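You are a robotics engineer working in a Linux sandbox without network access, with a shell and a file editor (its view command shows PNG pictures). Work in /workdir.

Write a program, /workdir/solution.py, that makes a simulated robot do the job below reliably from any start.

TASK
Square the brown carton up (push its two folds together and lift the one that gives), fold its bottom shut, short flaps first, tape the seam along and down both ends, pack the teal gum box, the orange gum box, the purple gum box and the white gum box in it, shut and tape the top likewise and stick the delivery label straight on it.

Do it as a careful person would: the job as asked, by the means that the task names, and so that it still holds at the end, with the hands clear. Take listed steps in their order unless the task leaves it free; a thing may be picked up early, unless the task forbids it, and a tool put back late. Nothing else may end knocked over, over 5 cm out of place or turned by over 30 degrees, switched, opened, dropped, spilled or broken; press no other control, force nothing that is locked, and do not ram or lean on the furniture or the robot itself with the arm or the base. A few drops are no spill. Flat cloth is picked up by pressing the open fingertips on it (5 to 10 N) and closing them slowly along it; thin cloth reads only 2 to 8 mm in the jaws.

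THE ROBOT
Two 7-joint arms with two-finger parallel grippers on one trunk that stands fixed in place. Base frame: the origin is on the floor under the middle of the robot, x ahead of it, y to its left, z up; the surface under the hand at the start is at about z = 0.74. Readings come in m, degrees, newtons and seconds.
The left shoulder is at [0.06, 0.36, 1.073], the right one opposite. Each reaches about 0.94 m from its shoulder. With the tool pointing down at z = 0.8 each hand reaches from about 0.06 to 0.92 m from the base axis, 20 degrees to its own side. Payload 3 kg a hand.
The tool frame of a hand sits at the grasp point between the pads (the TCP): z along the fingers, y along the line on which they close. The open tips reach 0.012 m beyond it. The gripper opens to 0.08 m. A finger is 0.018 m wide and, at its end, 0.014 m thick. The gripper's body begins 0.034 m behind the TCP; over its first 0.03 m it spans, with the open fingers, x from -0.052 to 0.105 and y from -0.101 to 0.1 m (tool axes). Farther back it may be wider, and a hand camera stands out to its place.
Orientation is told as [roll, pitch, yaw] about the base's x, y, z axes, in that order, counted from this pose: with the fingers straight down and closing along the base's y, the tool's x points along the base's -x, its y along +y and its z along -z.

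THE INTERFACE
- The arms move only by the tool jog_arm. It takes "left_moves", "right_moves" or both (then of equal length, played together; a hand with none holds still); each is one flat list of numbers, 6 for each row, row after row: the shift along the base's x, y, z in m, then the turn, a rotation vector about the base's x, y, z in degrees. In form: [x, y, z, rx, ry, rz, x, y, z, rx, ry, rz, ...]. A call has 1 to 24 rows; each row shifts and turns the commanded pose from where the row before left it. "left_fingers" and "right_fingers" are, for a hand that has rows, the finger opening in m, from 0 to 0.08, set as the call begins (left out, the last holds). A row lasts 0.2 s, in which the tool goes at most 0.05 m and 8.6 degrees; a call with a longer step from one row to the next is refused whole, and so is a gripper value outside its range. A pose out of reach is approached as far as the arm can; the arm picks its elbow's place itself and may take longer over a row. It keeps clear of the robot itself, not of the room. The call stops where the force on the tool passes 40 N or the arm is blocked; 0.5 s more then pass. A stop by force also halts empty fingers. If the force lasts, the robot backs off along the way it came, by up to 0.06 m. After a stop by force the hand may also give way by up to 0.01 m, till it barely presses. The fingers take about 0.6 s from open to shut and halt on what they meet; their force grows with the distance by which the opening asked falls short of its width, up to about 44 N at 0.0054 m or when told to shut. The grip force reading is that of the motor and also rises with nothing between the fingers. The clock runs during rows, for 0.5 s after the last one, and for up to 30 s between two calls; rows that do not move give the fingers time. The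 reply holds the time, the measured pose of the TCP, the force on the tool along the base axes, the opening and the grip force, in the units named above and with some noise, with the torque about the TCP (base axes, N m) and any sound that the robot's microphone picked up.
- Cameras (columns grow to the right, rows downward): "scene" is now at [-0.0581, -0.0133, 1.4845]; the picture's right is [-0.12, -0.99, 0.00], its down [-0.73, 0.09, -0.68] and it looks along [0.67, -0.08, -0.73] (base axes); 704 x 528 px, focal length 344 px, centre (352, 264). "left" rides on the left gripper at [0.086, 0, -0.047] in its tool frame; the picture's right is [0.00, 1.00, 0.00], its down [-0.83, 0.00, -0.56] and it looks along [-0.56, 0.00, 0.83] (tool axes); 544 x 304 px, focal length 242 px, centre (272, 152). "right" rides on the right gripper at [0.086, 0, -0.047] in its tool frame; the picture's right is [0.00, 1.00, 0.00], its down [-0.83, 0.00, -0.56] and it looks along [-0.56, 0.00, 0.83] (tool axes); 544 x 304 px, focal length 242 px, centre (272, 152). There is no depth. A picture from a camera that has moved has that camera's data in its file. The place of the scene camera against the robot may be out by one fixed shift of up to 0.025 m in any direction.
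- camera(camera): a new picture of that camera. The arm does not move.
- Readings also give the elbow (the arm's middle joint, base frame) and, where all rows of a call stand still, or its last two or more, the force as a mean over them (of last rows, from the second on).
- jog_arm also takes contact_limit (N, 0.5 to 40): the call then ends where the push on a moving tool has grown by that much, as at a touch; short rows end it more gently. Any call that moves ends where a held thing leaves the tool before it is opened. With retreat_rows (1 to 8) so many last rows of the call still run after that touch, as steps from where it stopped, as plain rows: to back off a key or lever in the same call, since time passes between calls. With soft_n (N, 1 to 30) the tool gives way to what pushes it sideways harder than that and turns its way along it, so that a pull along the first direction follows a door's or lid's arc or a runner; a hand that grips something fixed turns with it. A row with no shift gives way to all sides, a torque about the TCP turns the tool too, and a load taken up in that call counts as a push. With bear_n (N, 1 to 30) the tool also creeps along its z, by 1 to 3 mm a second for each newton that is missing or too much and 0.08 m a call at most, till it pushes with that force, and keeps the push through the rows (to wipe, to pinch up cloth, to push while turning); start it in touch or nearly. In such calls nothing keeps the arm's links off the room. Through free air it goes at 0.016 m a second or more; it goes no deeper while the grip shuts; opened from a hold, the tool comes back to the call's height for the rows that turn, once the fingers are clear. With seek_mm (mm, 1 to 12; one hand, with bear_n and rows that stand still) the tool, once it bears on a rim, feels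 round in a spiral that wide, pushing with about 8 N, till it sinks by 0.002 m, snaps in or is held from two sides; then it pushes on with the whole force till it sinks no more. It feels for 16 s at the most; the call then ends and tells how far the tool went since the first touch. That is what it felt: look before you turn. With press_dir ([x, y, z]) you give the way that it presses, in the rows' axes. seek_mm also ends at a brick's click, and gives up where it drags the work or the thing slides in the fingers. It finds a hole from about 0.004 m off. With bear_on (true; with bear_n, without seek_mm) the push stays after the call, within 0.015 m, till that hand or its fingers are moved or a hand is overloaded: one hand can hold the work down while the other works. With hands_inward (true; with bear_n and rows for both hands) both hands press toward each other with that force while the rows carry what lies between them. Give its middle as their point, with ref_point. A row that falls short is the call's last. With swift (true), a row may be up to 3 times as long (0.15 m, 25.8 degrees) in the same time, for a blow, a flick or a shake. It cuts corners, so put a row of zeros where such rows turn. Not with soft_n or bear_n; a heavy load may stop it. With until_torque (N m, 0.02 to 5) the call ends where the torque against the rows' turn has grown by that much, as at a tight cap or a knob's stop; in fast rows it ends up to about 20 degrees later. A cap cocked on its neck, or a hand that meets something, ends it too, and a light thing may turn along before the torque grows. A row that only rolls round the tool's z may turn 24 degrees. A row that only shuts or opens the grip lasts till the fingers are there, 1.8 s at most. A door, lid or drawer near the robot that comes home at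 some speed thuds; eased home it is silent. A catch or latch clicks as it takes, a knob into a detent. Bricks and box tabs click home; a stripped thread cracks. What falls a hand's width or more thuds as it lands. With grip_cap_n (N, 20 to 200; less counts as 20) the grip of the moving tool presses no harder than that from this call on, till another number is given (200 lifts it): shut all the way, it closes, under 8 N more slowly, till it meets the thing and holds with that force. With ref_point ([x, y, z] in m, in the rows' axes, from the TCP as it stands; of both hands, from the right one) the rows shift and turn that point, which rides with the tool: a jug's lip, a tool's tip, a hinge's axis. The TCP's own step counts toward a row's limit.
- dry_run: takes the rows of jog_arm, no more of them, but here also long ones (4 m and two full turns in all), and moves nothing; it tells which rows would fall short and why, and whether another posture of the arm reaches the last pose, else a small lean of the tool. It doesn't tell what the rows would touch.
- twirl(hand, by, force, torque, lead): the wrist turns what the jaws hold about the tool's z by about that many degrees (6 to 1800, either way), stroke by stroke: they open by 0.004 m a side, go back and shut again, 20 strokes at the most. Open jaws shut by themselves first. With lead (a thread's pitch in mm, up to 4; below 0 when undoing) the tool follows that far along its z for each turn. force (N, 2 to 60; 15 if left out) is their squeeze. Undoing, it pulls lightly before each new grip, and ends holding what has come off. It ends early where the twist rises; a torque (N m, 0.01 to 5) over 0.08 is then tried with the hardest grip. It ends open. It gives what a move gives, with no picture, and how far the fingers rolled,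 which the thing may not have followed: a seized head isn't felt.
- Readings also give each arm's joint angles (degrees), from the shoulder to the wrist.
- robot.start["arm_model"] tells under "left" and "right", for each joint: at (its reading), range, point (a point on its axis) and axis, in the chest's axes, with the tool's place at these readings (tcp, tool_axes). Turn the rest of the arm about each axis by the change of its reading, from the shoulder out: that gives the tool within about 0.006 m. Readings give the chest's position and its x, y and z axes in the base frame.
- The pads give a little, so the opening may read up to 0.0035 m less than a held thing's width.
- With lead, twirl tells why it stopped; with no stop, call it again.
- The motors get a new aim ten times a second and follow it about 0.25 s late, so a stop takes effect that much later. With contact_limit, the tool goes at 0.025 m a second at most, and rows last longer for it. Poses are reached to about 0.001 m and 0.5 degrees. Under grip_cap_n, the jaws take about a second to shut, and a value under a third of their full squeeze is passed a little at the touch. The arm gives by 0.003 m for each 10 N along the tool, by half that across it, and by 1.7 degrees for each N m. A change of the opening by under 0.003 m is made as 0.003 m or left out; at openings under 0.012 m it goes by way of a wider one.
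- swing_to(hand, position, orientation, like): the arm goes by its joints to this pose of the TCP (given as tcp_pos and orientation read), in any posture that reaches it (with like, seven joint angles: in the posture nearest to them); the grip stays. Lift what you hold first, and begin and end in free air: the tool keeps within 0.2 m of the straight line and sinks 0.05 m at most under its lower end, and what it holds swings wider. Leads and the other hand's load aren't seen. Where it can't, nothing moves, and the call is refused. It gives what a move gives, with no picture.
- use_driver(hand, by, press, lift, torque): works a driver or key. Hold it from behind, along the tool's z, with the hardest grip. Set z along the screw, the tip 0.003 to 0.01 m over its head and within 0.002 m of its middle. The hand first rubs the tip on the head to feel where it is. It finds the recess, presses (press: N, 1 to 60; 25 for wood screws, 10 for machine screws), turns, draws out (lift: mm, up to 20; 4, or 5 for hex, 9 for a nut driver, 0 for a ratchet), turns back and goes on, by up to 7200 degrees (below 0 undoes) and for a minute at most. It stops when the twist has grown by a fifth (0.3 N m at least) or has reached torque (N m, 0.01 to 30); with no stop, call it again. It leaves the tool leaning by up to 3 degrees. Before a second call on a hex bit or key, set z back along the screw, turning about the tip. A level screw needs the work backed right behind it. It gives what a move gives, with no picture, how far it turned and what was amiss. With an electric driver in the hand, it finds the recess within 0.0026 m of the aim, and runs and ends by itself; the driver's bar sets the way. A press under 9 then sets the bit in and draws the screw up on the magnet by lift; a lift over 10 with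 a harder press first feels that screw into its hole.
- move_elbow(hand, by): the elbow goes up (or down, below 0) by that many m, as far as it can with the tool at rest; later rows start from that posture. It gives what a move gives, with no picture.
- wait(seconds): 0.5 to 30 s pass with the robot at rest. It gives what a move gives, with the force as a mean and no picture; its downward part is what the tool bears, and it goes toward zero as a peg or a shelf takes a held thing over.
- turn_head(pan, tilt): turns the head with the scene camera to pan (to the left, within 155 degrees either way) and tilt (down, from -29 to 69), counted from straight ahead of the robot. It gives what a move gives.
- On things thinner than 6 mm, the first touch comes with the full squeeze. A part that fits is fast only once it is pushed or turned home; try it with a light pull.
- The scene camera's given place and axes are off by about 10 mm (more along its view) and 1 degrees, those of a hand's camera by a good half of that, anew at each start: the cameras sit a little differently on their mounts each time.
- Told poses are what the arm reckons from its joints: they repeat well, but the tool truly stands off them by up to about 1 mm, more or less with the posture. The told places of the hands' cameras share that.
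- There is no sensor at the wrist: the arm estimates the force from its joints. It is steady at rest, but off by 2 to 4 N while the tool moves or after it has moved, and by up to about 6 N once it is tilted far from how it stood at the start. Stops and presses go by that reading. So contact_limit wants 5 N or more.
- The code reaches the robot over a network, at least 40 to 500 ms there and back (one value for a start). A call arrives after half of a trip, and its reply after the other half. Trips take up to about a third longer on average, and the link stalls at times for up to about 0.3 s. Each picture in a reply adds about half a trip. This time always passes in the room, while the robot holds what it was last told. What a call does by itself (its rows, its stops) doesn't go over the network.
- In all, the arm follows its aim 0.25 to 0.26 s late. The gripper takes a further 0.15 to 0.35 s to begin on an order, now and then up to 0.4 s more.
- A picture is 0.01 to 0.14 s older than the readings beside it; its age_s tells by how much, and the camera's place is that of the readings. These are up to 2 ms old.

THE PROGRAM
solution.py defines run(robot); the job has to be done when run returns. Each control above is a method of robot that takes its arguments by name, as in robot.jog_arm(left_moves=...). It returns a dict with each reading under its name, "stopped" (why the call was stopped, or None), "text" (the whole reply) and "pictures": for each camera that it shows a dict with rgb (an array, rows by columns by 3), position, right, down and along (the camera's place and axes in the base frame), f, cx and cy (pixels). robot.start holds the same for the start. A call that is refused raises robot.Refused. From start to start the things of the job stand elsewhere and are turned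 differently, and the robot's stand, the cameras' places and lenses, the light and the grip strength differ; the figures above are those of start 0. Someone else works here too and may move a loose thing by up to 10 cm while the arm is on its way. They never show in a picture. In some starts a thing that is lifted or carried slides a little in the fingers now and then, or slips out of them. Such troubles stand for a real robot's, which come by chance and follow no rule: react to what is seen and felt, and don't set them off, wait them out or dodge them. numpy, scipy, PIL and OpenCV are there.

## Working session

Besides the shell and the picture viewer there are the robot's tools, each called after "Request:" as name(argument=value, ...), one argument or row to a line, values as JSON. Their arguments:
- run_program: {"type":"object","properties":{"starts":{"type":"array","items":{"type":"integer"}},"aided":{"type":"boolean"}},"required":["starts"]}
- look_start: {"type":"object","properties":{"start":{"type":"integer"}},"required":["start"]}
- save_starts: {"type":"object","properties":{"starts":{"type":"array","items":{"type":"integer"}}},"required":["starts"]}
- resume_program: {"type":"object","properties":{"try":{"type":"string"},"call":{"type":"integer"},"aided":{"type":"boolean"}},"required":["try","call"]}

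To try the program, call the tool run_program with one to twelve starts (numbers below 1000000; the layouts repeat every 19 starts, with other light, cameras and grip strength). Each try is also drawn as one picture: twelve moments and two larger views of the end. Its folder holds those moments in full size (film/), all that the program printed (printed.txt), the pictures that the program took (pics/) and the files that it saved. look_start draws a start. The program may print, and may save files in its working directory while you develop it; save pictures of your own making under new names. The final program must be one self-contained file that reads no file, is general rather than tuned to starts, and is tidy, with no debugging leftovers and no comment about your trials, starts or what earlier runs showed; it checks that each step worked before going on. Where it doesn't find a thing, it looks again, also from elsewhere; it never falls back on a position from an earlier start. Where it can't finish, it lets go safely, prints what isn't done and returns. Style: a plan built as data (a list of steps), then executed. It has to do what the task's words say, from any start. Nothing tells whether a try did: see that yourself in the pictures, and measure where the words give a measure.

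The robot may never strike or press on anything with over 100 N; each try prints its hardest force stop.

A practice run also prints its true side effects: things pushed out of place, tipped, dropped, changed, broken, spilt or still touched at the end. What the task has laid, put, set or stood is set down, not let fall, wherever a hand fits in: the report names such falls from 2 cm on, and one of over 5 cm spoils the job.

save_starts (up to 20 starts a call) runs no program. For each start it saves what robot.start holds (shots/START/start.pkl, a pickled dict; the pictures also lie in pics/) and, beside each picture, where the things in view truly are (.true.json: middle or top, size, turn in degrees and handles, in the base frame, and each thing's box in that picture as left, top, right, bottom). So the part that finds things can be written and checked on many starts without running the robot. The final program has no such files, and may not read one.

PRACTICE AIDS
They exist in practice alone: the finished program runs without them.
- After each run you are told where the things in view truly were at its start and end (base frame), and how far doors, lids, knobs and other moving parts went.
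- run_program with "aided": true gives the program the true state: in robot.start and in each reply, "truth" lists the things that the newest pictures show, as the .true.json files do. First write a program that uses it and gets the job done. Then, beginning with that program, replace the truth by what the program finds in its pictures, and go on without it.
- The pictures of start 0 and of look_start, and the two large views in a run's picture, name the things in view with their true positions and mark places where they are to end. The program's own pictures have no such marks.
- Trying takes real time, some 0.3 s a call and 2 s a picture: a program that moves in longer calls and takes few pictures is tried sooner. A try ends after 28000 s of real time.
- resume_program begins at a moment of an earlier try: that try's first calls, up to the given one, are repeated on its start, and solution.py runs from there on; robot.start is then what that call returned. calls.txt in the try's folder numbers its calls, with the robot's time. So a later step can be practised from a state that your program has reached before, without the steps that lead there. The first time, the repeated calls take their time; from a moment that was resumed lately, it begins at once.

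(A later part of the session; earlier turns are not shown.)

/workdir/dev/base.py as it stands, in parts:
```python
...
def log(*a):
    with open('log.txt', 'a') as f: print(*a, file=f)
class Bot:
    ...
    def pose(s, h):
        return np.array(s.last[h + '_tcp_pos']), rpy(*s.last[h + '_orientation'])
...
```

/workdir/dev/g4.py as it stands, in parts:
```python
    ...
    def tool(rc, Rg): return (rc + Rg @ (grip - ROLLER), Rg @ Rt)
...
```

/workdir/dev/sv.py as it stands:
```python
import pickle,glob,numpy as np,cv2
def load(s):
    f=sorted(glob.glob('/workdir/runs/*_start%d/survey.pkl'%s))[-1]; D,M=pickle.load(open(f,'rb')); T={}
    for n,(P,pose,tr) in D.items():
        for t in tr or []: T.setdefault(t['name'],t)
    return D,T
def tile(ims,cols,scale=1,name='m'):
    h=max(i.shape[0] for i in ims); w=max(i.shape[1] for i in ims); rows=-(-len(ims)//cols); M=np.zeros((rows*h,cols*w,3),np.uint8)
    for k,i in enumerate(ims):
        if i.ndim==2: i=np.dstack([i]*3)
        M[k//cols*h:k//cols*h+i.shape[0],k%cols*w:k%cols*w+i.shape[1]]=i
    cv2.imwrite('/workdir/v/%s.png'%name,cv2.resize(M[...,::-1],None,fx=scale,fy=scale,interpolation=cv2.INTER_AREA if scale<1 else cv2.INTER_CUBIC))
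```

View /workdir/v/m.png

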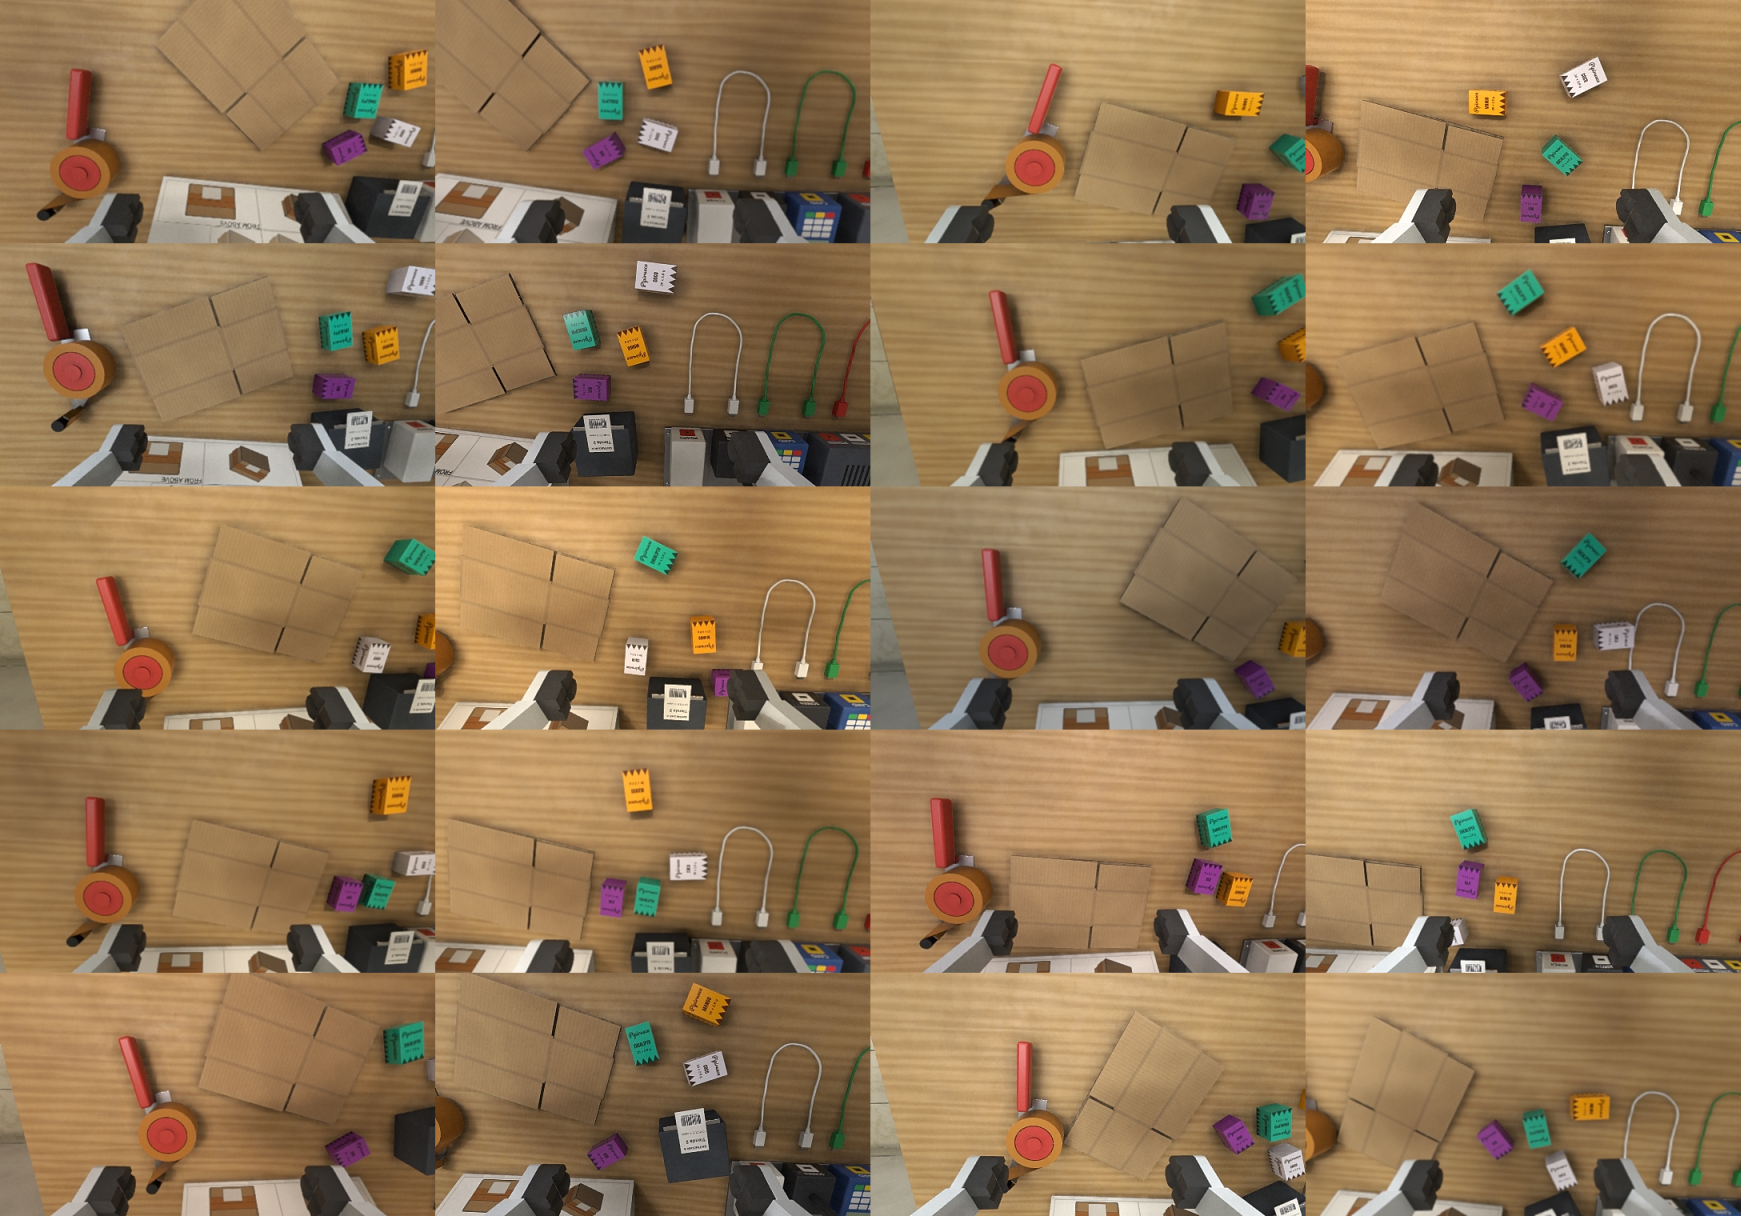

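```bash
mkdir -p /workdir/src; cd /workdir/src; cat > p0_head.py <<'E'
"""Make up a carton, pack four gum boxes in it, tape it and label it."""
from itertools import combinations, product

import cv2
import numpy as np
from scipy import ndimage
from scipy.optimize import least_squares, minimize
from scipy.spatial.transform import Rotation

TABLE = 0.74
X, Y, Z = np.eye(3)
HANDS = ('left', 'right')
SIDE = {'left': 1, 'right': -1}


class Trouble(Exception):
    """A step did not have the effect that it should have."""


# ---------------------------------------------------------------- geometry
# A pose is a pair (point, axes). Angles are in degrees, lengths in m.

def vec(*values):
    return np.array(values, float)


def unit(v):
    return np.asarray(v, float) / np.linalg.norm(v)


def cos(angle):
    return np.cos(np.radians(angle))


def sin(angle):
    return np.sin(np.radians(angle))


def wrap(angle, period=360):
    return (angle + period / 2) % period - period / 2


def heading(yaw):
    return vec(cos(yaw), sin(yaw), 0)


def bearing(v):
    return np.degrees(np.arctan2(v[1], v[0]))


def rot(axis, angle):
    return Rotation.from_rotvec(unit(axis) * angle, degrees=True).as_matrix()


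def frame(z, x):
    z = unit(z)
    x = unit(x - z * (x @ z))
    return np.column_stack([x, np.cross(z, x), z])


def down(yaw):
    """Tool axes with the fingers straight down and the camera looking along yaw."""
    return frame(-Z, -heading(yaw))


def lean(out, angle):
    """Tool axes with the camera on the side `out` and the wrist leaning that way."""
    return frame(-Z * cos(angle) - out * sin(angle), out)


def at(point, axes, x=0.0, y=0.0, z=0.012):
    """The pose that brings the tool's point (x, y, z), a fingertip by default, to `point`."""
    return point - axes @ vec(x, y, z), axes


def shifted(pose, by):
    return pose[0] + by, pose[1]


def raised(pose, height):
    return shifted(pose, Z * height)


def turned(pose, pivot, turn, new_pivot):
    return new_pivot + turn @ (pose[0] - pivot), turn @ pose[1]


def on_table(x, y):
    return vec(x, y, TABLE)


def corners(xs, ys, zs):
    return np.array(list(product(xs, ys, zs)), float)


def placed(points, place):
    """Points of a thing's own frame in the base frame; place is (x, y, yaw) on the table."""
    c, s = cos(place[2]), sin(place[2])
    return points @ np.array([[c, s, 0], [-s, c, 0], [0, 0, 1]]) + on_table(*place[:2])
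E
cat > p1_view.py <<'E'


# ---------------------------------------------------------------- pictures

class View:
    """One picture of a hand camera; `mount` corrects the told place and axes of the camera."""

    def __init__(self, picture, hand, mount=np.zeros(6)):
        self.hand = hand
        self.rgb = np.asarray(picture['rgb'], np.uint8)
        self.f = picture['f']
        self.middle = vec(picture['cx'] - 0.5, picture['cy'] - 0.5)
        told = np.column_stack([picture[k] for k in ('right', 'down', 'along')])
        self.told = np.asarray(picture['position'], float), Rotation.from_matrix(told).as_matrix()
        self.correct(mount)

    def correct(self, mount):
        eye, axes = self.told
        self.eye = eye + axes @ mount[:3]
        self.axes = axes @ Rotation.from_rotvec(mount[3:]).as_matrix()

    def pixels(self, points):
        local = (points - self.eye) @ self.axes
        return self.middle + self.f * local[..., :2] / np.maximum(local[..., 2:], 1e-3)

    def rays(self, pixels):
        local = np.column_stack([(pixels - self.middle) / self.f, np.ones(len(pixels))])
        return local @ self.axes.T / np.linalg.norm(local, axis=1, keepdims=True)


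def calibrate(views):
    """Find how each hand camera truly sits: lines of sight to one feature have to meet."""
    sift = cv2.SIFT_create(contrastThreshold=0.02)
    features = []
    for view in views:
        grey = cv2.cvtColor(view.rgb, cv2.COLOR_RGB2GRAY)
        keys, marks = sift.detectAndCompute(grey, None)
        features.append((np.array([key.pt for key in keys]) - 0.25, marks))
    pairs = []
    for a, b in combinations(range(len(views)), 2):
        if min(len(features[a][0]), len(features[b][0])) > 2:
            near = cv2.BFMatcher().knnMatch(features[a][1], features[b][1], k=2)
            good = [m for m, second in near if m.distance < 0.8 * second.distance]
            pairs.append((views[a], features[a][0][[m.queryIdx for m in good]].reshape(-1, 2),
                          views[b], features[b][0][[m.trainIdx for m in good]].reshape(-1, 2)))
    spread = np.tile([0.004] * 3 + [0.008] * 3, 2)

    def misses(guess):
        for view in views:
            view.correct((guess * spread).reshape(2, 6)[HANDS.index(view.hand)])
        gaps, heights = [], []
        for a, in_a, b, in_b in pairs:
            ray_a, ray_b, base = a.rays(in_a), b.rays(in_b), b.eye - a.eye
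            normal = np.cross(ray_a, ray_b)
            square = (normal ** 2).sum(1) + 1e-9
            reach = (np.cross(base, ray_b) * normal).sum(1) / square
            gaps.append(normal @ base / np.sqrt(square) * a.f / np.maximum(reach, 0.2))
            heights.append(a.eye[2] + reach * ray_a[:, 2] - TABLE)
        return np.concatenate(gaps), np.concatenate(heights)

    guess = np.zeros(12)
    for gate in (16, 4, 1.5):
        gaps, heights = misses(guess)
        keep = (abs(gaps) < gate) & (heights > -0.04) & (heights < 0.2)
        guess = least_squares(lambda g: np.r_[misses(g)[0][keep], 0.4 * g], guess,
                              loss='cauchy', f_scale=gate / 3).x
    misses(guess)
    return dict(zip(HANDS, (guess * spread).reshape(2, 6))), keep.sum()
E
cat > /workdir/dev/c1.py <<'E'
import sys,time
exec(open('/workdir/src/p0_head.py').read()); exec(open('/workdir/src/p1_view.py').read())
from sv import *
np.set_printoptions(precision=1,suppress=True,linewidth=150)
CAL={}
for s in range(10):
    D,T=load(s); t=time.time()
    V=[View(D[h+str(k)][0],h) for h in HANDS for k in range(4)]
    M,n=calibrate(V); CAL[s]=M; dt=time.time()-t
    V2=[View(D[k][0],h) for k,h in (('label','left'),('gun','right'),('teal','left'),('white','left'),('left0','left'),('right1','right'),('right3','right'),('left2','left'))]
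    M2,n2=calibrate(V2)
    sc=np.r_[[1e3]*3,[573]*3]
    print(s,n,'%.1fs'%dt,M['left']*sc,M['right']*sc); print('   ',n2,'   ',(M2['left']-M['left'])*sc,(M2['right']-M['right'])*sc)
pickle.dump(CAL,open('cal.pkl','wb'))
E
cd ../dev; python3 c1.py
```

```text
0 759 0.8s [ 1.7 -0.1  6.3  9.3  2.1  2.1] [-1.8 -3.  -3.6  0.2  6.7 -0.7]
    494     [ 0.1 -0.4  0.  -1.1  0.1  0.3] [ 0.5  1.3 -1.3  1.3 -0.5  0.3]
1 360 0.8s [-5.4  1.8  2.8  3.  -4.   0.7] [ 3.7 -3.1 10.   1.3 -1.7 -0. ]
    214     [-0.2  2.  -1.7  1.4  0.5 -0.1] [-0.3 -0.4 -1.8 -1.3 -0.1  1.5]
2 474 0.9s [ 0.2 -0.3 -3.3 -0.3  1.5 -1. ] [  0.2   1.1 -11.2   1.3  -2.4   1.4]
    200     [-0.9 -0.6  2.  -0.3  1.4 -1.2] [-0.8 -1.6  1.9 -0.3  0.5  0.7]
3 644 0.8s [-1.1 -3.5 12.3  6.2 -2.   1. ] [-1.2 -5.3 -4.7  3.9 -2.9  6.6]
    463     [ 0.2  0.1  0.2  0.6 -0.6  0.1] [-1.9  1.2 -0.1  0.7  1.9 -0.6]
4 523 0.8s [ 0.8  2.3 -3.7 -1.1 -1.1  0.8] [-3.6 -4.1  4.   2.5  2.2  3.9]
    281     [ 0.2 -2.   2.1 -2.5 -0.3  0.5] [-1.6  0.4  0.1  1.2  1.8  0. ]
5 522 0.8s [-3.6 -0.9 -5.  -3.  -6.2  5.1] [-2.2  0.1  2.6  0.3 -1.5 -1. ]
    244     [ 0.6  0.4 -2.2  0.2 -0.5  2.3] [ 0.3  0.7 -1.3  0.5 -0.9  2.4]
6 734 0.9s [-1.8 -4.3  9.5  3.5 -5.6  2.1] [  0.3  -6.2 -10.6   0.3   2.8  -1.7]
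    533     [-0.6 -1.9  1.8 -2.8  1.3 -0.9] [-0.2 -0.3 -0.2 -0.2  0.1 -0.2]
7 470 0.9s [-3.1  0.9 -3.8  4.2  2.2  1.4] [  1.2  -0.4 -16.3  -1.5   1.3   2.7]
    328     [ 0.1 -2.  -0.5 -2.4 -0.6 -0.4] [ 0.2  1.  -0.8  0.3 -0.2  0.6]
8 455 0.7s [ 1.8 -0.2  3.3 -0.4  0.8 -3.1] [ 0.4  1.5  5.   2.8 -0.7  1.7]
    349     [-1.2 -1.  -0.2 -1.1  1.9 -1.7] [-1.4 -0.1  0.7 -0.4  1.1  0.9]
9 402 0.8s [ 2.1  1.6 -3.4  2.3  3.3  2. ] [-0.5  3.1  1.5 -2.   2.7 -0.2]
    578     [ 0.2 -0.9  0.2 -1.2 -0.5  0.4] [0.  0.6 1.4 0.8 0.2 0.7]
```

```bash
cd /workdir/src; sed -i 's/spread = np.tile(\[0.004\] \* 3 + \[0.008\] \* 3, 2)/spread = np.tile([0.004, 0.004, 0.008, 0.008, 0.008, 0.008], 2)/' p1_view.py; cd ../dev; cat > c2.py <<'E'
exec(open('/workdir/src/p0_head.py').read()); exec(open('/workdir/src/p1_view.py').read())
from sv import *
CAL=pickle.load(open('cal.pkl','rb'))
def vw(s,D,n):
    h='right' if n in('gun',) or n.startswith('right') else 'left'; return View(D[n][0],h,CAL[s][h])
def ortho(v,place,xs,ys,z,res=0.0005,grid=0.01):
    gx,gy=np.meshgrid(np.arange(*xs,res),np.arange(ys[1],ys[0],-res)); P=placed(np.stack([gx,gy,gx*0+z],-1),place)
    uv=v.pixels(P).astype(np.float32); im=cv2.remap(v.rgb,uv[...,0],uv[...,1],cv2.INTER_CUBIC)
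    for x in np.arange(np.ceil(xs[0]/grid),xs[1]/grid):
        for y in np.arange(np.ceil(ys[0]/grid),ys[1]/grid):
            big=x%5==0 and y%5==0
            cv2.circle(im,(int(round((x*grid-xs[0])/res)),int(round((ys[1]-y*grid)/res))),2 if big else 0,(0,0,255) if x or y else (0,255,0),-1)
    return im
if __name__=='__main__':
  ims=[]
  for s in (7,):
    D,T=load(s); pl=lambda n:(*T[n]['centre'][:2],T[n]['yaw'])
    ims.append(ortho(vw(s,D,'right0'),pl('brown carton'),(-.12,.24),(-.13,.13),0.009))
    ims.append(ortho(vw(s,D,'gun'),pl('red tape gun'),(-.18,.18),(-.13,.13),0.055))
  for s in (8,):
    D,T=load(s)
    ims.append(ortho(vw(s,D,'label'),pl('delivery label'),(-.18,.18),(-.13,.13),0.075))
    ims.append(ortho(vw(s,D,'gun'),pl('red tape gun'),(-.18,.18),(-.13,.13),0.055))
  tile(ims,2)
E
python3 c2.py
```

```text
(no output)
```

View /workdir/v/m.png

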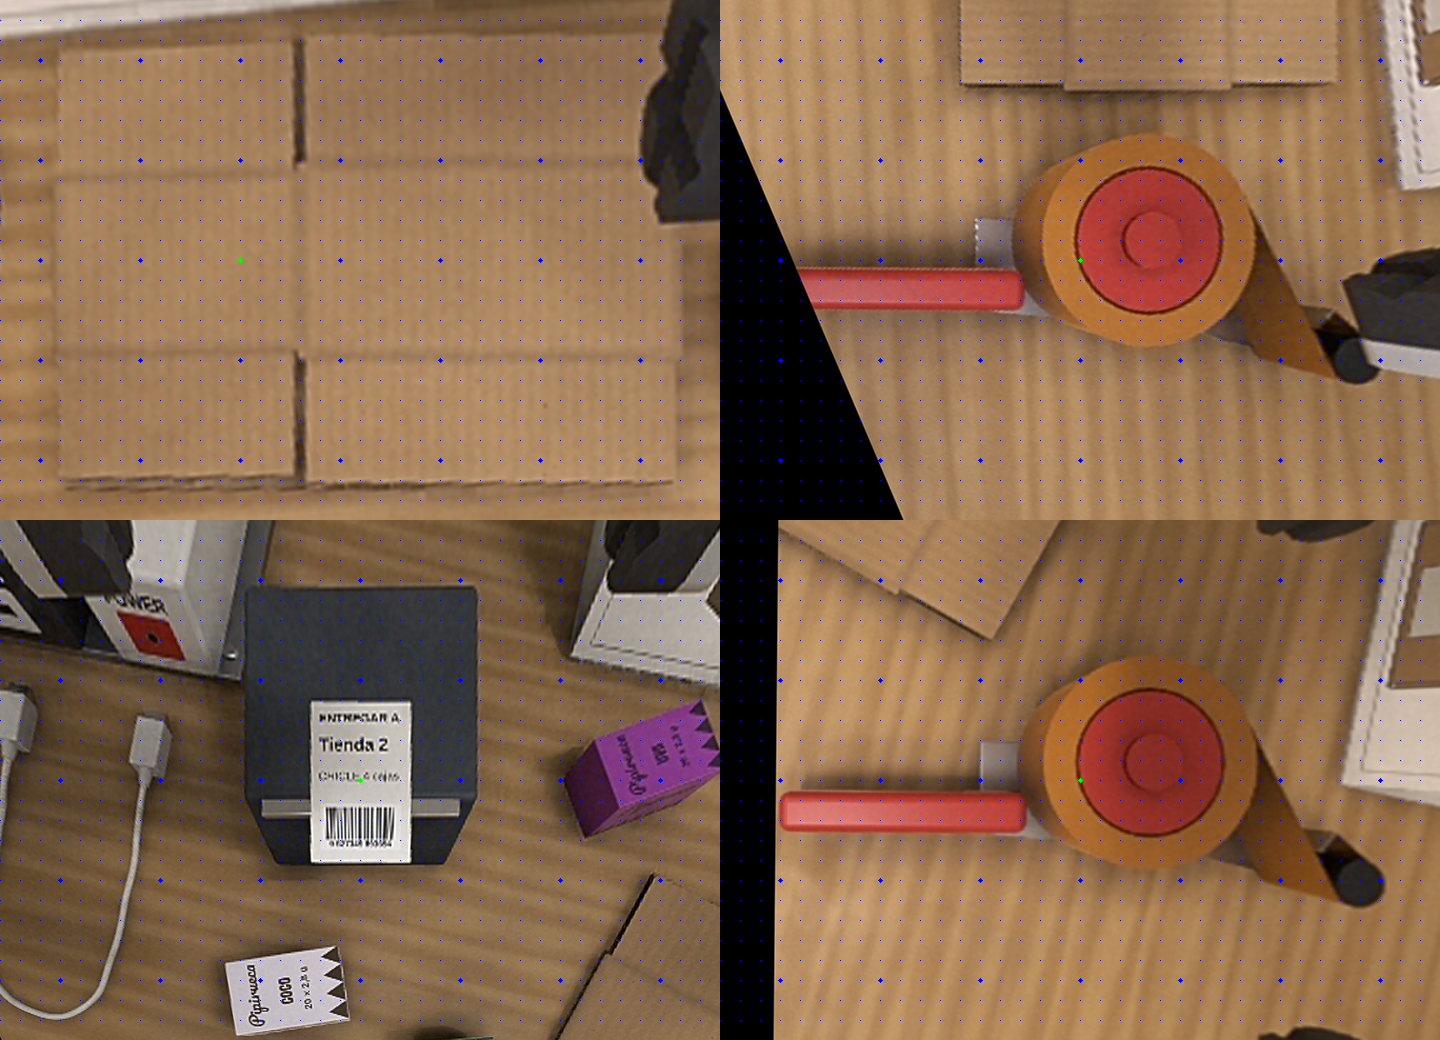

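```bash
cd /workdir/src; cat > p1_view.py <<'E'


# ---------------------------------------------------------------- pictures

class View:
    """One picture of a hand camera, with the maps of edge directions that shapes are laid on."""

    def __init__(self, picture, hand, tool, opening, mount):
        self.hand = hand
        self.rgb = np.asarray(picture['rgb'], np.uint8)
        self.f = picture['f']
        self.middle = vec(picture['cx'] - 0.5, picture['cy'] - 0.5)
        told = np.column_stack([picture[k] for k in ('right', 'down', 'along')])
        self.told = np.asarray(picture['position'], float), Rotation.from_matrix(told).as_matrix()
        self.correct(mount)
        self.clear = np.ones(self.rgb.shape[:2], np.float32)
        for side in (1, -1):
            finger = np.vstack([corners((-0.012, 0.012), (-0.002, 0.018), (0.014,)),
                                corners((-0.014, 0.014), (-0.002, 0.032), (-0.025,))])
            finger = (finger + Y * opening / 2) * (1, side, 1) @ tool[1].T + tool[0]
            cv2.fillConvexPoly(self.clear, cv2.convexHull(np.int32(self.pixels(finger))), 0)
        light = cv2.GaussianBlur(np.log(self.rgb.astype(np.float32) + 25), (0, 0), 0.8)
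        gx, gy = cv2.Sobel(light, cv2.CV_32F, 1, 0), cv2.Sobel(light, cv2.CV_32F, 0, 1)
        tensor = np.dstack([(gx * gx - gy * gy).sum(2), (2 * gx * gy).sum(2), (gx * gx + gy * gy).sum(2)])
        grain = np.median(tensor[..., 2])
        broad, sharp = (cv2.GaussianBlur(tensor, (0, 0), blur) for blur in (1.2, 0.7))
        broad = broad[..., :2] / (broad[..., 2:] + 3 * grain) * self.clear[..., None]
        sharp = sharp[..., :2] / np.sqrt(sharp[..., 2:] + 3 * grain) * self.clear[..., None]
        self.edges = {'coarse': cv2.GaussianBlur(broad, (0, 0), 2.5), 'plain': broad,
                      'fine': sharp / (np.sqrt(grain) * 8 + np.linalg.norm(sharp, axis=2, keepdims=True))}

    def correct(self, mount):
        """Apply the shift and turn by which the camera sits off its told place."""
        eye, axes = self.told
        self.eye = eye + axes @ mount[:3]
        self.axes = axes @ Rotation.from_rotvec(mount[3:]).as_matrix()

    def pixels(self, points):
        local = (points - self.eye) @ self.axes
        return self.middle + self.f * local[..., :2] / np.maximum(local[..., 2:], 1e-3)

    def rays(self, pixels):
        local = np.column_stack([(pixels - self.middle) / self.f, np.ones(len(pixels))])
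        return local @ self.axes.T / np.linalg.norm(local, axis=1, keepdims=True)

    def sample(self, image, points):
        """Values of an image at a 2D array of points; zero outside the picture."""
        where = np.float32(self.pixels(points))
        return cv2.remap(image, where[..., 0], where[..., 1], cv2.INTER_LINEAR)

    def agreement(self, points, tangents, detail):
        """How well the picture's edges run along the tangents at these points, from -1 to 1."""
        found = self.sample(self.edges[detail], points)
        dx, dy = np.moveaxis(self.pixels(points + 0.001 * tangents) - self.pixels(points), -1, 0)
        return (found[..., 0] * (dy * dy - dx * dx) - found[..., 1] * 2 * dx * dy) / (dx * dx + dy * dy + 1e-9)


def calibrate(views):
    """Find how each hand camera truly sits: lines of sight to one feature have to meet."""
    sift = cv2.SIFT_create(contrastThreshold=0.02)
    features = []
    for view in views:
        keys, marks = sift.detectAndCompute(cv2.cvtColor(view.rgb, cv2.COLOR_RGB2GRAY), np.uint8(view.clear))
        if len(keys) > 2:
            features.append((view, np.array([key.pt for key in keys]) - 0.25, marks))
    pairs = []
    for (a, in_a, marks_a), (b, in_b, marks_b) in combinations(features, 2):
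        nearest = cv2.BFMatcher().knnMatch(marks_a, marks_b, k=2)
        good = [m for m, second in nearest if m.distance < 0.8 * second.distance]
        pairs.append((a, in_a[[m.queryIdx for m in good]], b, in_b[[m.trainIdx for m in good]]))
    spread = vec(0.004, 0.004, 0.008, 0.008, 0.008, 0.008)

    def misses(guess):
        for view in views:
            view.correct(guess.reshape(2, 6)[HANDS.index(view.hand)] * spread)
        gaps, heights = [], []
        for a, in_a, b, in_b in pairs:
            ray_a, ray_b, base = a.rays(in_a), b.rays(in_b), b.eye - a.eye
            normal = np.cross(ray_a, ray_b)
            square = (normal ** 2).sum(1) + 1e-9
            reach = (np.cross(base, ray_b) * normal).sum(1) / square
            gaps.append(normal @ base / np.sqrt(square) * a.f / np.maximum(reach, 0.2))
            heights.append(a.eye[2] + reach * ray_a[:, 2] - TABLE)
        return np.concatenate(gaps), np.concatenate(heights)

    guess = np.zeros(12)
    for gate in (16, 4, 1.5):
        gaps, heights = misses(guess)
        keep = (abs(gaps) < gate) & (heights > -0.04) & (heights < 0.2)
        guess = least_squares(lambda g: np.r_[misses(g)[0][keep], 0.4 * g], guess,
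                              loss='cauchy', f_scale=gate / 3).x
    misses(guess)
    return dict(zip(HANDS, guess.reshape(2, 6) * spread))


# ---------------------------------------------------------------- shapes

def panel(corner, a, b):
    return np.array([corner, a, b], float)


def border(plate):
    o, a, b = plate
    return [(o, o + a), (o + a, o + a + b), (o + a + b, o + b), (o + b, o)]


def cuboid(xs, ys, zs):
    o, (a, b, c) = vec(xs[0], ys[0], zs[0]), np.diag([np.ptp(xs), np.ptp(ys), np.ptp(zs)])
    return [panel(o + c, a, b), panel(o, a, c), panel(o + b, a, c), panel(o, b, c), panel(o + a, b, c)]


def ring(x, y, z, radius):
    points = [vec(x, y, z) + radius * heading(a) for a in range(0, 361, 15)]
    return list(zip(points, points[1:]))


class Shape:
    """Opaque panels and the lines that a picture should show, in the thing's own frame."""

    def __init__(self, panels=(), lines=None, spacing=0.008):
        self.panels = np.array(panels).reshape(-1, 3, 3)
        if lines is None:
            lines = [line for plate in panels for line in border(plate)]
        points, tangents = [], []
        for a, b in {tuple(np.round(np.add(a, b), 4)): (np.array(a), np.array(b)) for a, b in lines}.values():
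            count = max(1, round(np.linalg.norm(b - a) / spacing))
            points += [a + (b - a) * (i + 0.5) / count for i in range(count)]
            tangents += [unit(b - a)] * count
        self.points, self.tangents = np.array(points), np.array(tangents)

    def seen_from(self, view, place):
        """Which of the points no panel hides."""
        sight = (view.eye - on_table(*place[:2])) @ rot(Z, place[2]) - self.points
        seen = np.ones(len(sight), bool)
        for o, a, b in self.panels:
            local = np.linalg.inv(np.column_stack([a, b, unit(np.cross(a, b))])).T
            start, way = (self.points - o) @ local, sight @ local
            share = -start[:, 2] / (way[:, 2] + 1e-12)
            hit = start[:, :2] + share[:, None] * way[:, :2]
            seen &= ~((share > 0.012) & (hit > -0.002).all(1) & (hit < 1.002).all(1))
        return seen

    def match(self, views, place, detail='plain', shifts=np.zeros((1, 3)), seen=None):
        """Mean agreement with the pictures at `place`, once for each shift from there."""
        total, count = 0, 0
        for view, mask in zip(views, seen or [self.seen_from(view, place) for view in views]):
            if mask.any():
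                points = placed(self.points[mask], place) + shifts[:, None]
                total += view.agreement(points, self.tangents[mask] @ rot(Z, place[2]).T, detail).sum(1)
                count += view.sample(view.clear, points).sum(1).clip(0.6 * mask.sum())
        return total / np.maximum(count, 1) + np.zeros(len(shifts))

    def refine(self, views, place):
        for detail in ('coarse', 'fine'):
            seen = [self.seen_from(view, place) for view in views]
            steps = np.vstack([np.zeros(3), np.diag([0.003, 0.003, 2])])
            place = minimize(lambda p: -self.match(views, p, detail, seen=seen)[0], place, method='Nelder-Mead',
                             options=dict(initial_simplex=place + steps, xatol=0.01, fatol=1e-4)).x
        return place

    def search(self, views, near, reach, turn, stride=0.008):
        """The best place within `reach` and `turn` of `near`, and its match."""
        grid = np.arange(-reach, reach + 1e-6, stride)
        shifts = corners(grid, grid, (0,))
        trials = []
        for yaw in near[2] + np.linspace(-turn, turn, int(turn / 2.5) + 1):
            scores = self.match(views, (*near[:2], yaw), 'coarse', shifts)
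            trials.append((scores.max(), (*(near[:2] + shifts[scores.argmax(), :2]), yaw)))
        places = [self.refine(views, vec(*place)) for _, place in sorted(trials)[-3:]]
        scores = [self.match(views, place)[0] for place in places]
        return places[np.argmax(scores)], max(scores)
E
cat > p2_models.py <<'E'


def flat_carton():
    """The carton as it lies folded; x runs from the fold by the short panel to the other one."""
    lines = []
    for x0, x1, z0, z1, hinge in ((-0.094, 0.028, 0.008, 0.012, 0.043), (0.032, 0.219, 0.012, 0.008, 0.047)):
        for y in (hinge, -hinge, hinge + 0.064, -hinge - 0.064):
            lines.append(((x0, y, z0), (x1, y, z1)))
    for x in (-0.094, 0.22):
        lines.append(((x, -0.11, 0.006), (x, 0.11, 0.006)))
    for x, side in product((0.028, 0.03, 0.032), (1, -1)):
        lines.append(((x, side * 0.048, 0.01), (x, side * 0.108, 0.01)))
    return Shape(lines=lines, spacing=0.012)


def gum_box(size):
    return Shape(cuboid((-size[0] / 2, size[0] / 2), (-size[1] / 2, size[1] / 2), (0, size[2])), spacing=0.005)


def tape_gun():
    handle = cuboid((-0.153, -0.03), (-0.0286, -0.0086), (0.008, 0.05))
    return Shape(lines=border(handle[0]) + ring(0.035, 0.0095, 0.055, 0.053) + ring(0.035, 0.0095, 0.055, 0.037)
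                 + ring(0.1415, -0.0505, 0.055, 0.012)[::2])


def label_on_feeder():
    label = panel((-0.04, -0.025, 0.075), X * 0.08, Y * 0.05)
    return Shape(lines=border(label), spacing=0.004)
E
cd ../dev; cat > c2.py <<'E'
import time
for f in ('p0_head','p1_view','p2_models'): exec(open('/workdir/src/%s.py'%f).read())
from sv import *
np.set_printoptions(precision=1,suppress=True,linewidth=170)
CAL=pickle.load(open('cal.pkl','rb'))
def vw(s,D,n):
    h='right' if n in('gun',) or n.startswith('right') else 'left'; return View(D[n][0],h,D[n][1],0.08,CAL[s][h])
def draw(v,sh,place,scale=1):
    im=cv2.resize(v.rgb,None,fx=scale,fy=scale,interpolation=cv2.INTER_CUBIC); m=sh.seen_from(v,place)
    P=placed(sh.points[m],place); a=v.agreement(P[None],sh.tangents[m]@rot(Z,place[2]).T,'plain')[0]
    for p,q in zip(v.pixels(P),a): cv2.circle(im,tuple(np.int32(np.round((p+.5)*scale-.5)).tolist()),1,(0,255,0) if q>.3 else (0,0,255) if q>0 else (255,0,0),-1)
    return im
def err(p,t,per=360,off=0): 
    e=vec(p[0]-t['centre'][0],p[1]-t['centre'][1],0)@rot(Z,t['yaw']); return vec(e[0]*1e3,e[1]*1e3,wrap(p[2]-t['yaw']-off,per))
E
cat > c3.py <<'E'
exec(open('c2.py').read())
for s in range(10):
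    D,T=load(s); V=[vw(s,D,h+str(k)) for h in HANDS for k in range(4)]; CAL[s]=calibrate(V)
    t0=time.time(); p,q=flat_carton().search([V[0],V[4],V[7]],vec(.62,-.12,0),0.24,180,0.012); t1=time.time()
    g,gq=tape_gun().search([V[4],V[7]],vec(.62,-.45,0),0.2,180,0.012); t2=time.time()
    g2=tape_gun().refine([vw(s,D,'gun')],g)
    t=T['delivery label']; l,lq=label_on_feeder().search([vw(s,D,'label')],vec(*t['centre'][:2],0),0.05,45,0.005)
    print(s,'flat',err(p,T['brown carton']),'%.2f %.1fs'%(q,t1-t0),'gun',err(g,T['red tape gun']),err(g2,T['red tape gun']),'%.2f %.1fs'%(gq,t2-t1),'label',err(l,t,360,90),'%.2f'%lq)
    o=[]
    for n in ('teal','orange','purple','white'):
        t=T[n+' gum box']; b,bq=gum_box((.045,.07,.036)).search([vw(s,D,n)],vec(*t['centre'][:2],0),0.02,90,0.005); o+=[err(b,t,180),'%.2f'%bq]
    print('   ',*o)
pickle.dump(CAL,open('cal.pkl','wb'))
E
python3 c3.py; python3 -c "
from sv import *
print(load(0)[1]['teal gum box'])"
```

```text
0 flat [-0.6 -0.4  0.9] 0.50 8.1s gun [  67.7   24.8 -172.4] [  68.    25.2 -170.4] 0.72 2.1s label [-0.9 -0.3 -0.1] 0.93
    [-0.1  0.8 -0.7] 0.82 [-1.  -0.4 -0.4] 0.80 [-0.1 -0.7 -0.7] 0.75 [-0.3  0.1  1.7] 0.72
1 flat [-0.2  0.3  0.2] 0.55 8.0s gun [ 0.9  0.9 -0. ] [ 1.5  1.3 -0.4] 0.83 2.1s label [ 0.5 -0.5 -0. ] 0.93
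    [-0.3  0.5  0.7] 0.70 [0.2 0.1 0.5] 0.74 [ 0.7 -1.5 -0.1] 0.73 [-0.8  0.2  0.3] 0.70
2 flat [1.5 0.1 0.7] 0.51 7.0s gun [ 24.6 -23.8  55.3] [ 25.5 -26.6  58.5] 0.73 2.2s label [-0.8  0.2  0.5] 0.93
    [-0.9 -0.  -0.5] 0.81 [ 0.  -0.6 -0.3] 0.81 [-0.2  0.6  0.5] 0.82 [ 1.4 -0.4  0.7] 0.69
3 flat [ 0.6 -0.   0.5] 0.52 8.0s gun [-0.7  1.4 -1.5] [ 0.4  0.4 -0.8] 0.80 2.2s label [ 0.7 -0.4  0.3] 0.94
    [ 0.2 -0.6 -0.7] 0.78 [-0.1  0.3 -0.5] 0.78 [ 0.8 -0.4  0.7] 0.76 [-0.   0.   0.6] 0.80
4 flat [-1.8 -0.8 -0.2] 0.49 7.9s gun [-0.5  5.1 -1.5] [ 0.5  2.4 -0.3] 0.82 2.1s label [-0.5 -0.1 -0.4] 0.93
    [ 1.2 -0.4  0.9] 0.79 [-0.6 -0.3 -0.4] 0.77 [ 0.4 -0.3  0.5] 0.76 [-0.7 -0.7  0.3] 0.83
5 flat [ 1.   0.4 -0.1] 0.52 7.9s gun [ 1.1  1.1 -1.3] [ 1.2 -0.3 -0.7] 0.83 2.6s label [ 1.5 -0.3  0.6] 0.93
    [-1.4 -1.   0.2] 0.68 [1.2 0.2 0.1] 0.76 [-0.3  1.5  0.4] 0.67 [-0.1 -1.4  0.8] 0.67
6 flat [ 0.2 -1.2 -0. ] 0.53 8.1s gun [-2.2  3.6 -1.1] [-0.5  1.4 -0.5] 0.79 2.1s label [-0.1 -1.2  0. ] 0.93
    [0.2 0.4 0.5] 0.82 [-0.4 -0.7 -0.8] 0.82 [ 0.3  0.3 -0.1] 0.80 [ 0.2 -0.6 -1.5] 0.69
7 flat [ 0.1 -0.9  0.3] 0.60 8.2s gun [-1.1  5.  -2. ] [-1.3  1.5 -1.2] 0.81 2.2s label [-1.3 -0.6 -0.2] 0.91
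    [ 1.5 -0.4 -0.3] 0.80 [-0.6 -0.4  0.2] 0.78 [-1.5  0.5 -0.5] 0.76 [-1.4  1.5  0.7] 0.69
8 flat [ 1.6 -0.6  0.5] 0.51 7.9s gun [-0.9  1.7 -1.5] [-0.5  0.4 -0.9] 0.81 2.2s label [ 0.2 -0.9  0. ] 0.93
    [0.4 0.  0.1] 0.83 [ 0.9  0.2 -0.2] 0.75 [-1.4  0.5 -0.4] 0.75 [-0.4  0.  -0.1] 0.70
{'name': 'teal gum box', 'centre': [0.566, 0.025, 0.758], 'size': [0.045, 0.07, 0.036], 'yaw': -92.0, 'tilt': 0, 'foot_top_z': [0.74, 0.776]}Traceback (most recent call last):
  File "/workdir/dev/c3.py", line 8, in <module>
    print(s,'flat',err(p,T['brown carton']),'%.2f %.1fs'%(q,t1-t0),'gun',err(g,T['red tape gun']),err(g2,T['red tape gun']),'%.2f %.1fs'%(gq,t2-t1),'label',err(l,t,360,90),'%.2f'%lq)
                         ~^^^^^^^^^^^^^^^^
KeyError: 'brown carton'
```

```bash
cd /workdir/dev; cat > c4.py <<'E'
exec(open('c2.py').read())
np.set_printoptions(precision=2,suppress=True)
S={}
for s in range(10):
    D,T=load(s)
    for n in ('left0','left1','right0','left3'):
        v=vw(s,D,n); L=np.log(cv2.GaussianBlur(v.rgb.astype(np.float32),(0,0),1)+8); wood=np.median(L[v.clear>0],0)
        def add(k,P):
            if v.sample(v.clear,P[None]).min()>.9:
                c=np.median(v.sample(L,P[None])[0],0)-wood; S.setdefault(k,[]).append((c[0]-c[1],c[2]-c[1],c.mean()))
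        g=corners(np.linspace(-.015,.015,5),np.linspace(-.02,.02,5),(0,))
        for k,t in T.items():
            pl=(*t.get('centre',(0,0))[:2],t.get('yaw',0))
            if 'gum' in k: add(k,placed(g+Z*.036,pl))
            if k=='delivery label': add(k,placed(g+Z*.075,pl)); add('feeder',placed(g+Z*.075+Y*.065,pl))
            if k=='brown carton': add(k,placed(g+Z*.01+X*.1,pl))
            if 'gun' in k: add('core',placed(g+vec(.035,.01,.055),pl)); add('roll',placed(g*.1+vec(.035,.055,.055),pl))
for k,a in S.items():
    a=np.array(a); print('%-16s'%k,len(a),np.median(a,0),np.percentile(a,3,0),np.percentile(a,97,0))
# gun dims
G=[]
for s in range(10):
    D,T=load(s); t=T['red tape gun']; G.append(([vw(s,D,n) for n in ('gun','right0','right1','right3')],vec(*t['centre'][:2],t['yaw'])))
def sc(lines): 
    sh=Shape(lines=lines); return np.mean([sh.match(V,p,'fine')[0] for V,p in G])
np.set_printoptions(precision=4)
for nm,f,x0 in (('outer',lambda x:ring(*x),[.035,.0095,.055,.053]),('core',lambda x:ring(*x),[.035,.0095,.055,.037]),('roller',lambda x:ring(*x),[.1415,-.0505,.055,.012]),
   ('handle',lambda x:border(cuboid(x[:2],x[2:4],(0,x[4]))[0]),[-.153,-.03,-.0286,-.0086,.045])):
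    x0=np.array(x0); r=minimize(lambda x:-sc(f(x)),x0,method='Nelder-Mead',options=dict(initial_simplex=x0+np.vstack([0*x0,np.eye(len(x0))*.003]),xatol=2e-4,fatol=1e-3)); print(nm,r.x,r.fun)
E
python3 c4.py
```

```text
brown carton     36 [-0.    0.02  0.06] [-0.02 -0.02 -0.13] [0.02 0.05 0.23]
teal gum box     38 [-1.36  0.16 -0.19] [-1.69  0.12 -0.4 ] [-0.64  0.22  0.41]
orange gum box   35 [ 0.18 -1.07 -0.11] [ 0.03 -1.74 -0.35] [ 0.21 -0.22  0.37]
purple gum box   36 [ 0.5   1.07 -0.09] [ 0.41  0.94 -0.41] [0.57 1.13 0.04]
white gum box    30 [-0.18  0.36  0.57] [-0.19  0.33  0.38] [-0.16  0.39  0.7 ]
delivery label   27 [-0.2   0.31  0.57] [-0.22  0.27  0.3 ] [-0.18  0.36  0.71]
feeder           22 [-0.25  0.39 -0.51] [-0.26  0.35 -0.64] [-0.22  0.42 -0.4 ]
core             9 [ 0.74  0.24 -0.34] [ 0.67  0.21 -0.42] [ 0.75  0.25 -0.25]
roll             16 [ 0.18 -0.36 -0.14] [ 0.16 -0.4  -0.21] [ 0.26 -0.19  0.07]
outer [0.0368 0.0096 0.0524 0.0542] -0.3664014384398736
core [0.0364 0.0096 0.0531 0.038 ] -0.4993388684062314
roller [ 0.1414 -0.0505  0.0542  0.0115] -0.3836949743289808
handle [-0.1507 -0.0249 -0.0264 -0.0089  0.0426] -0.40233084889598525
```

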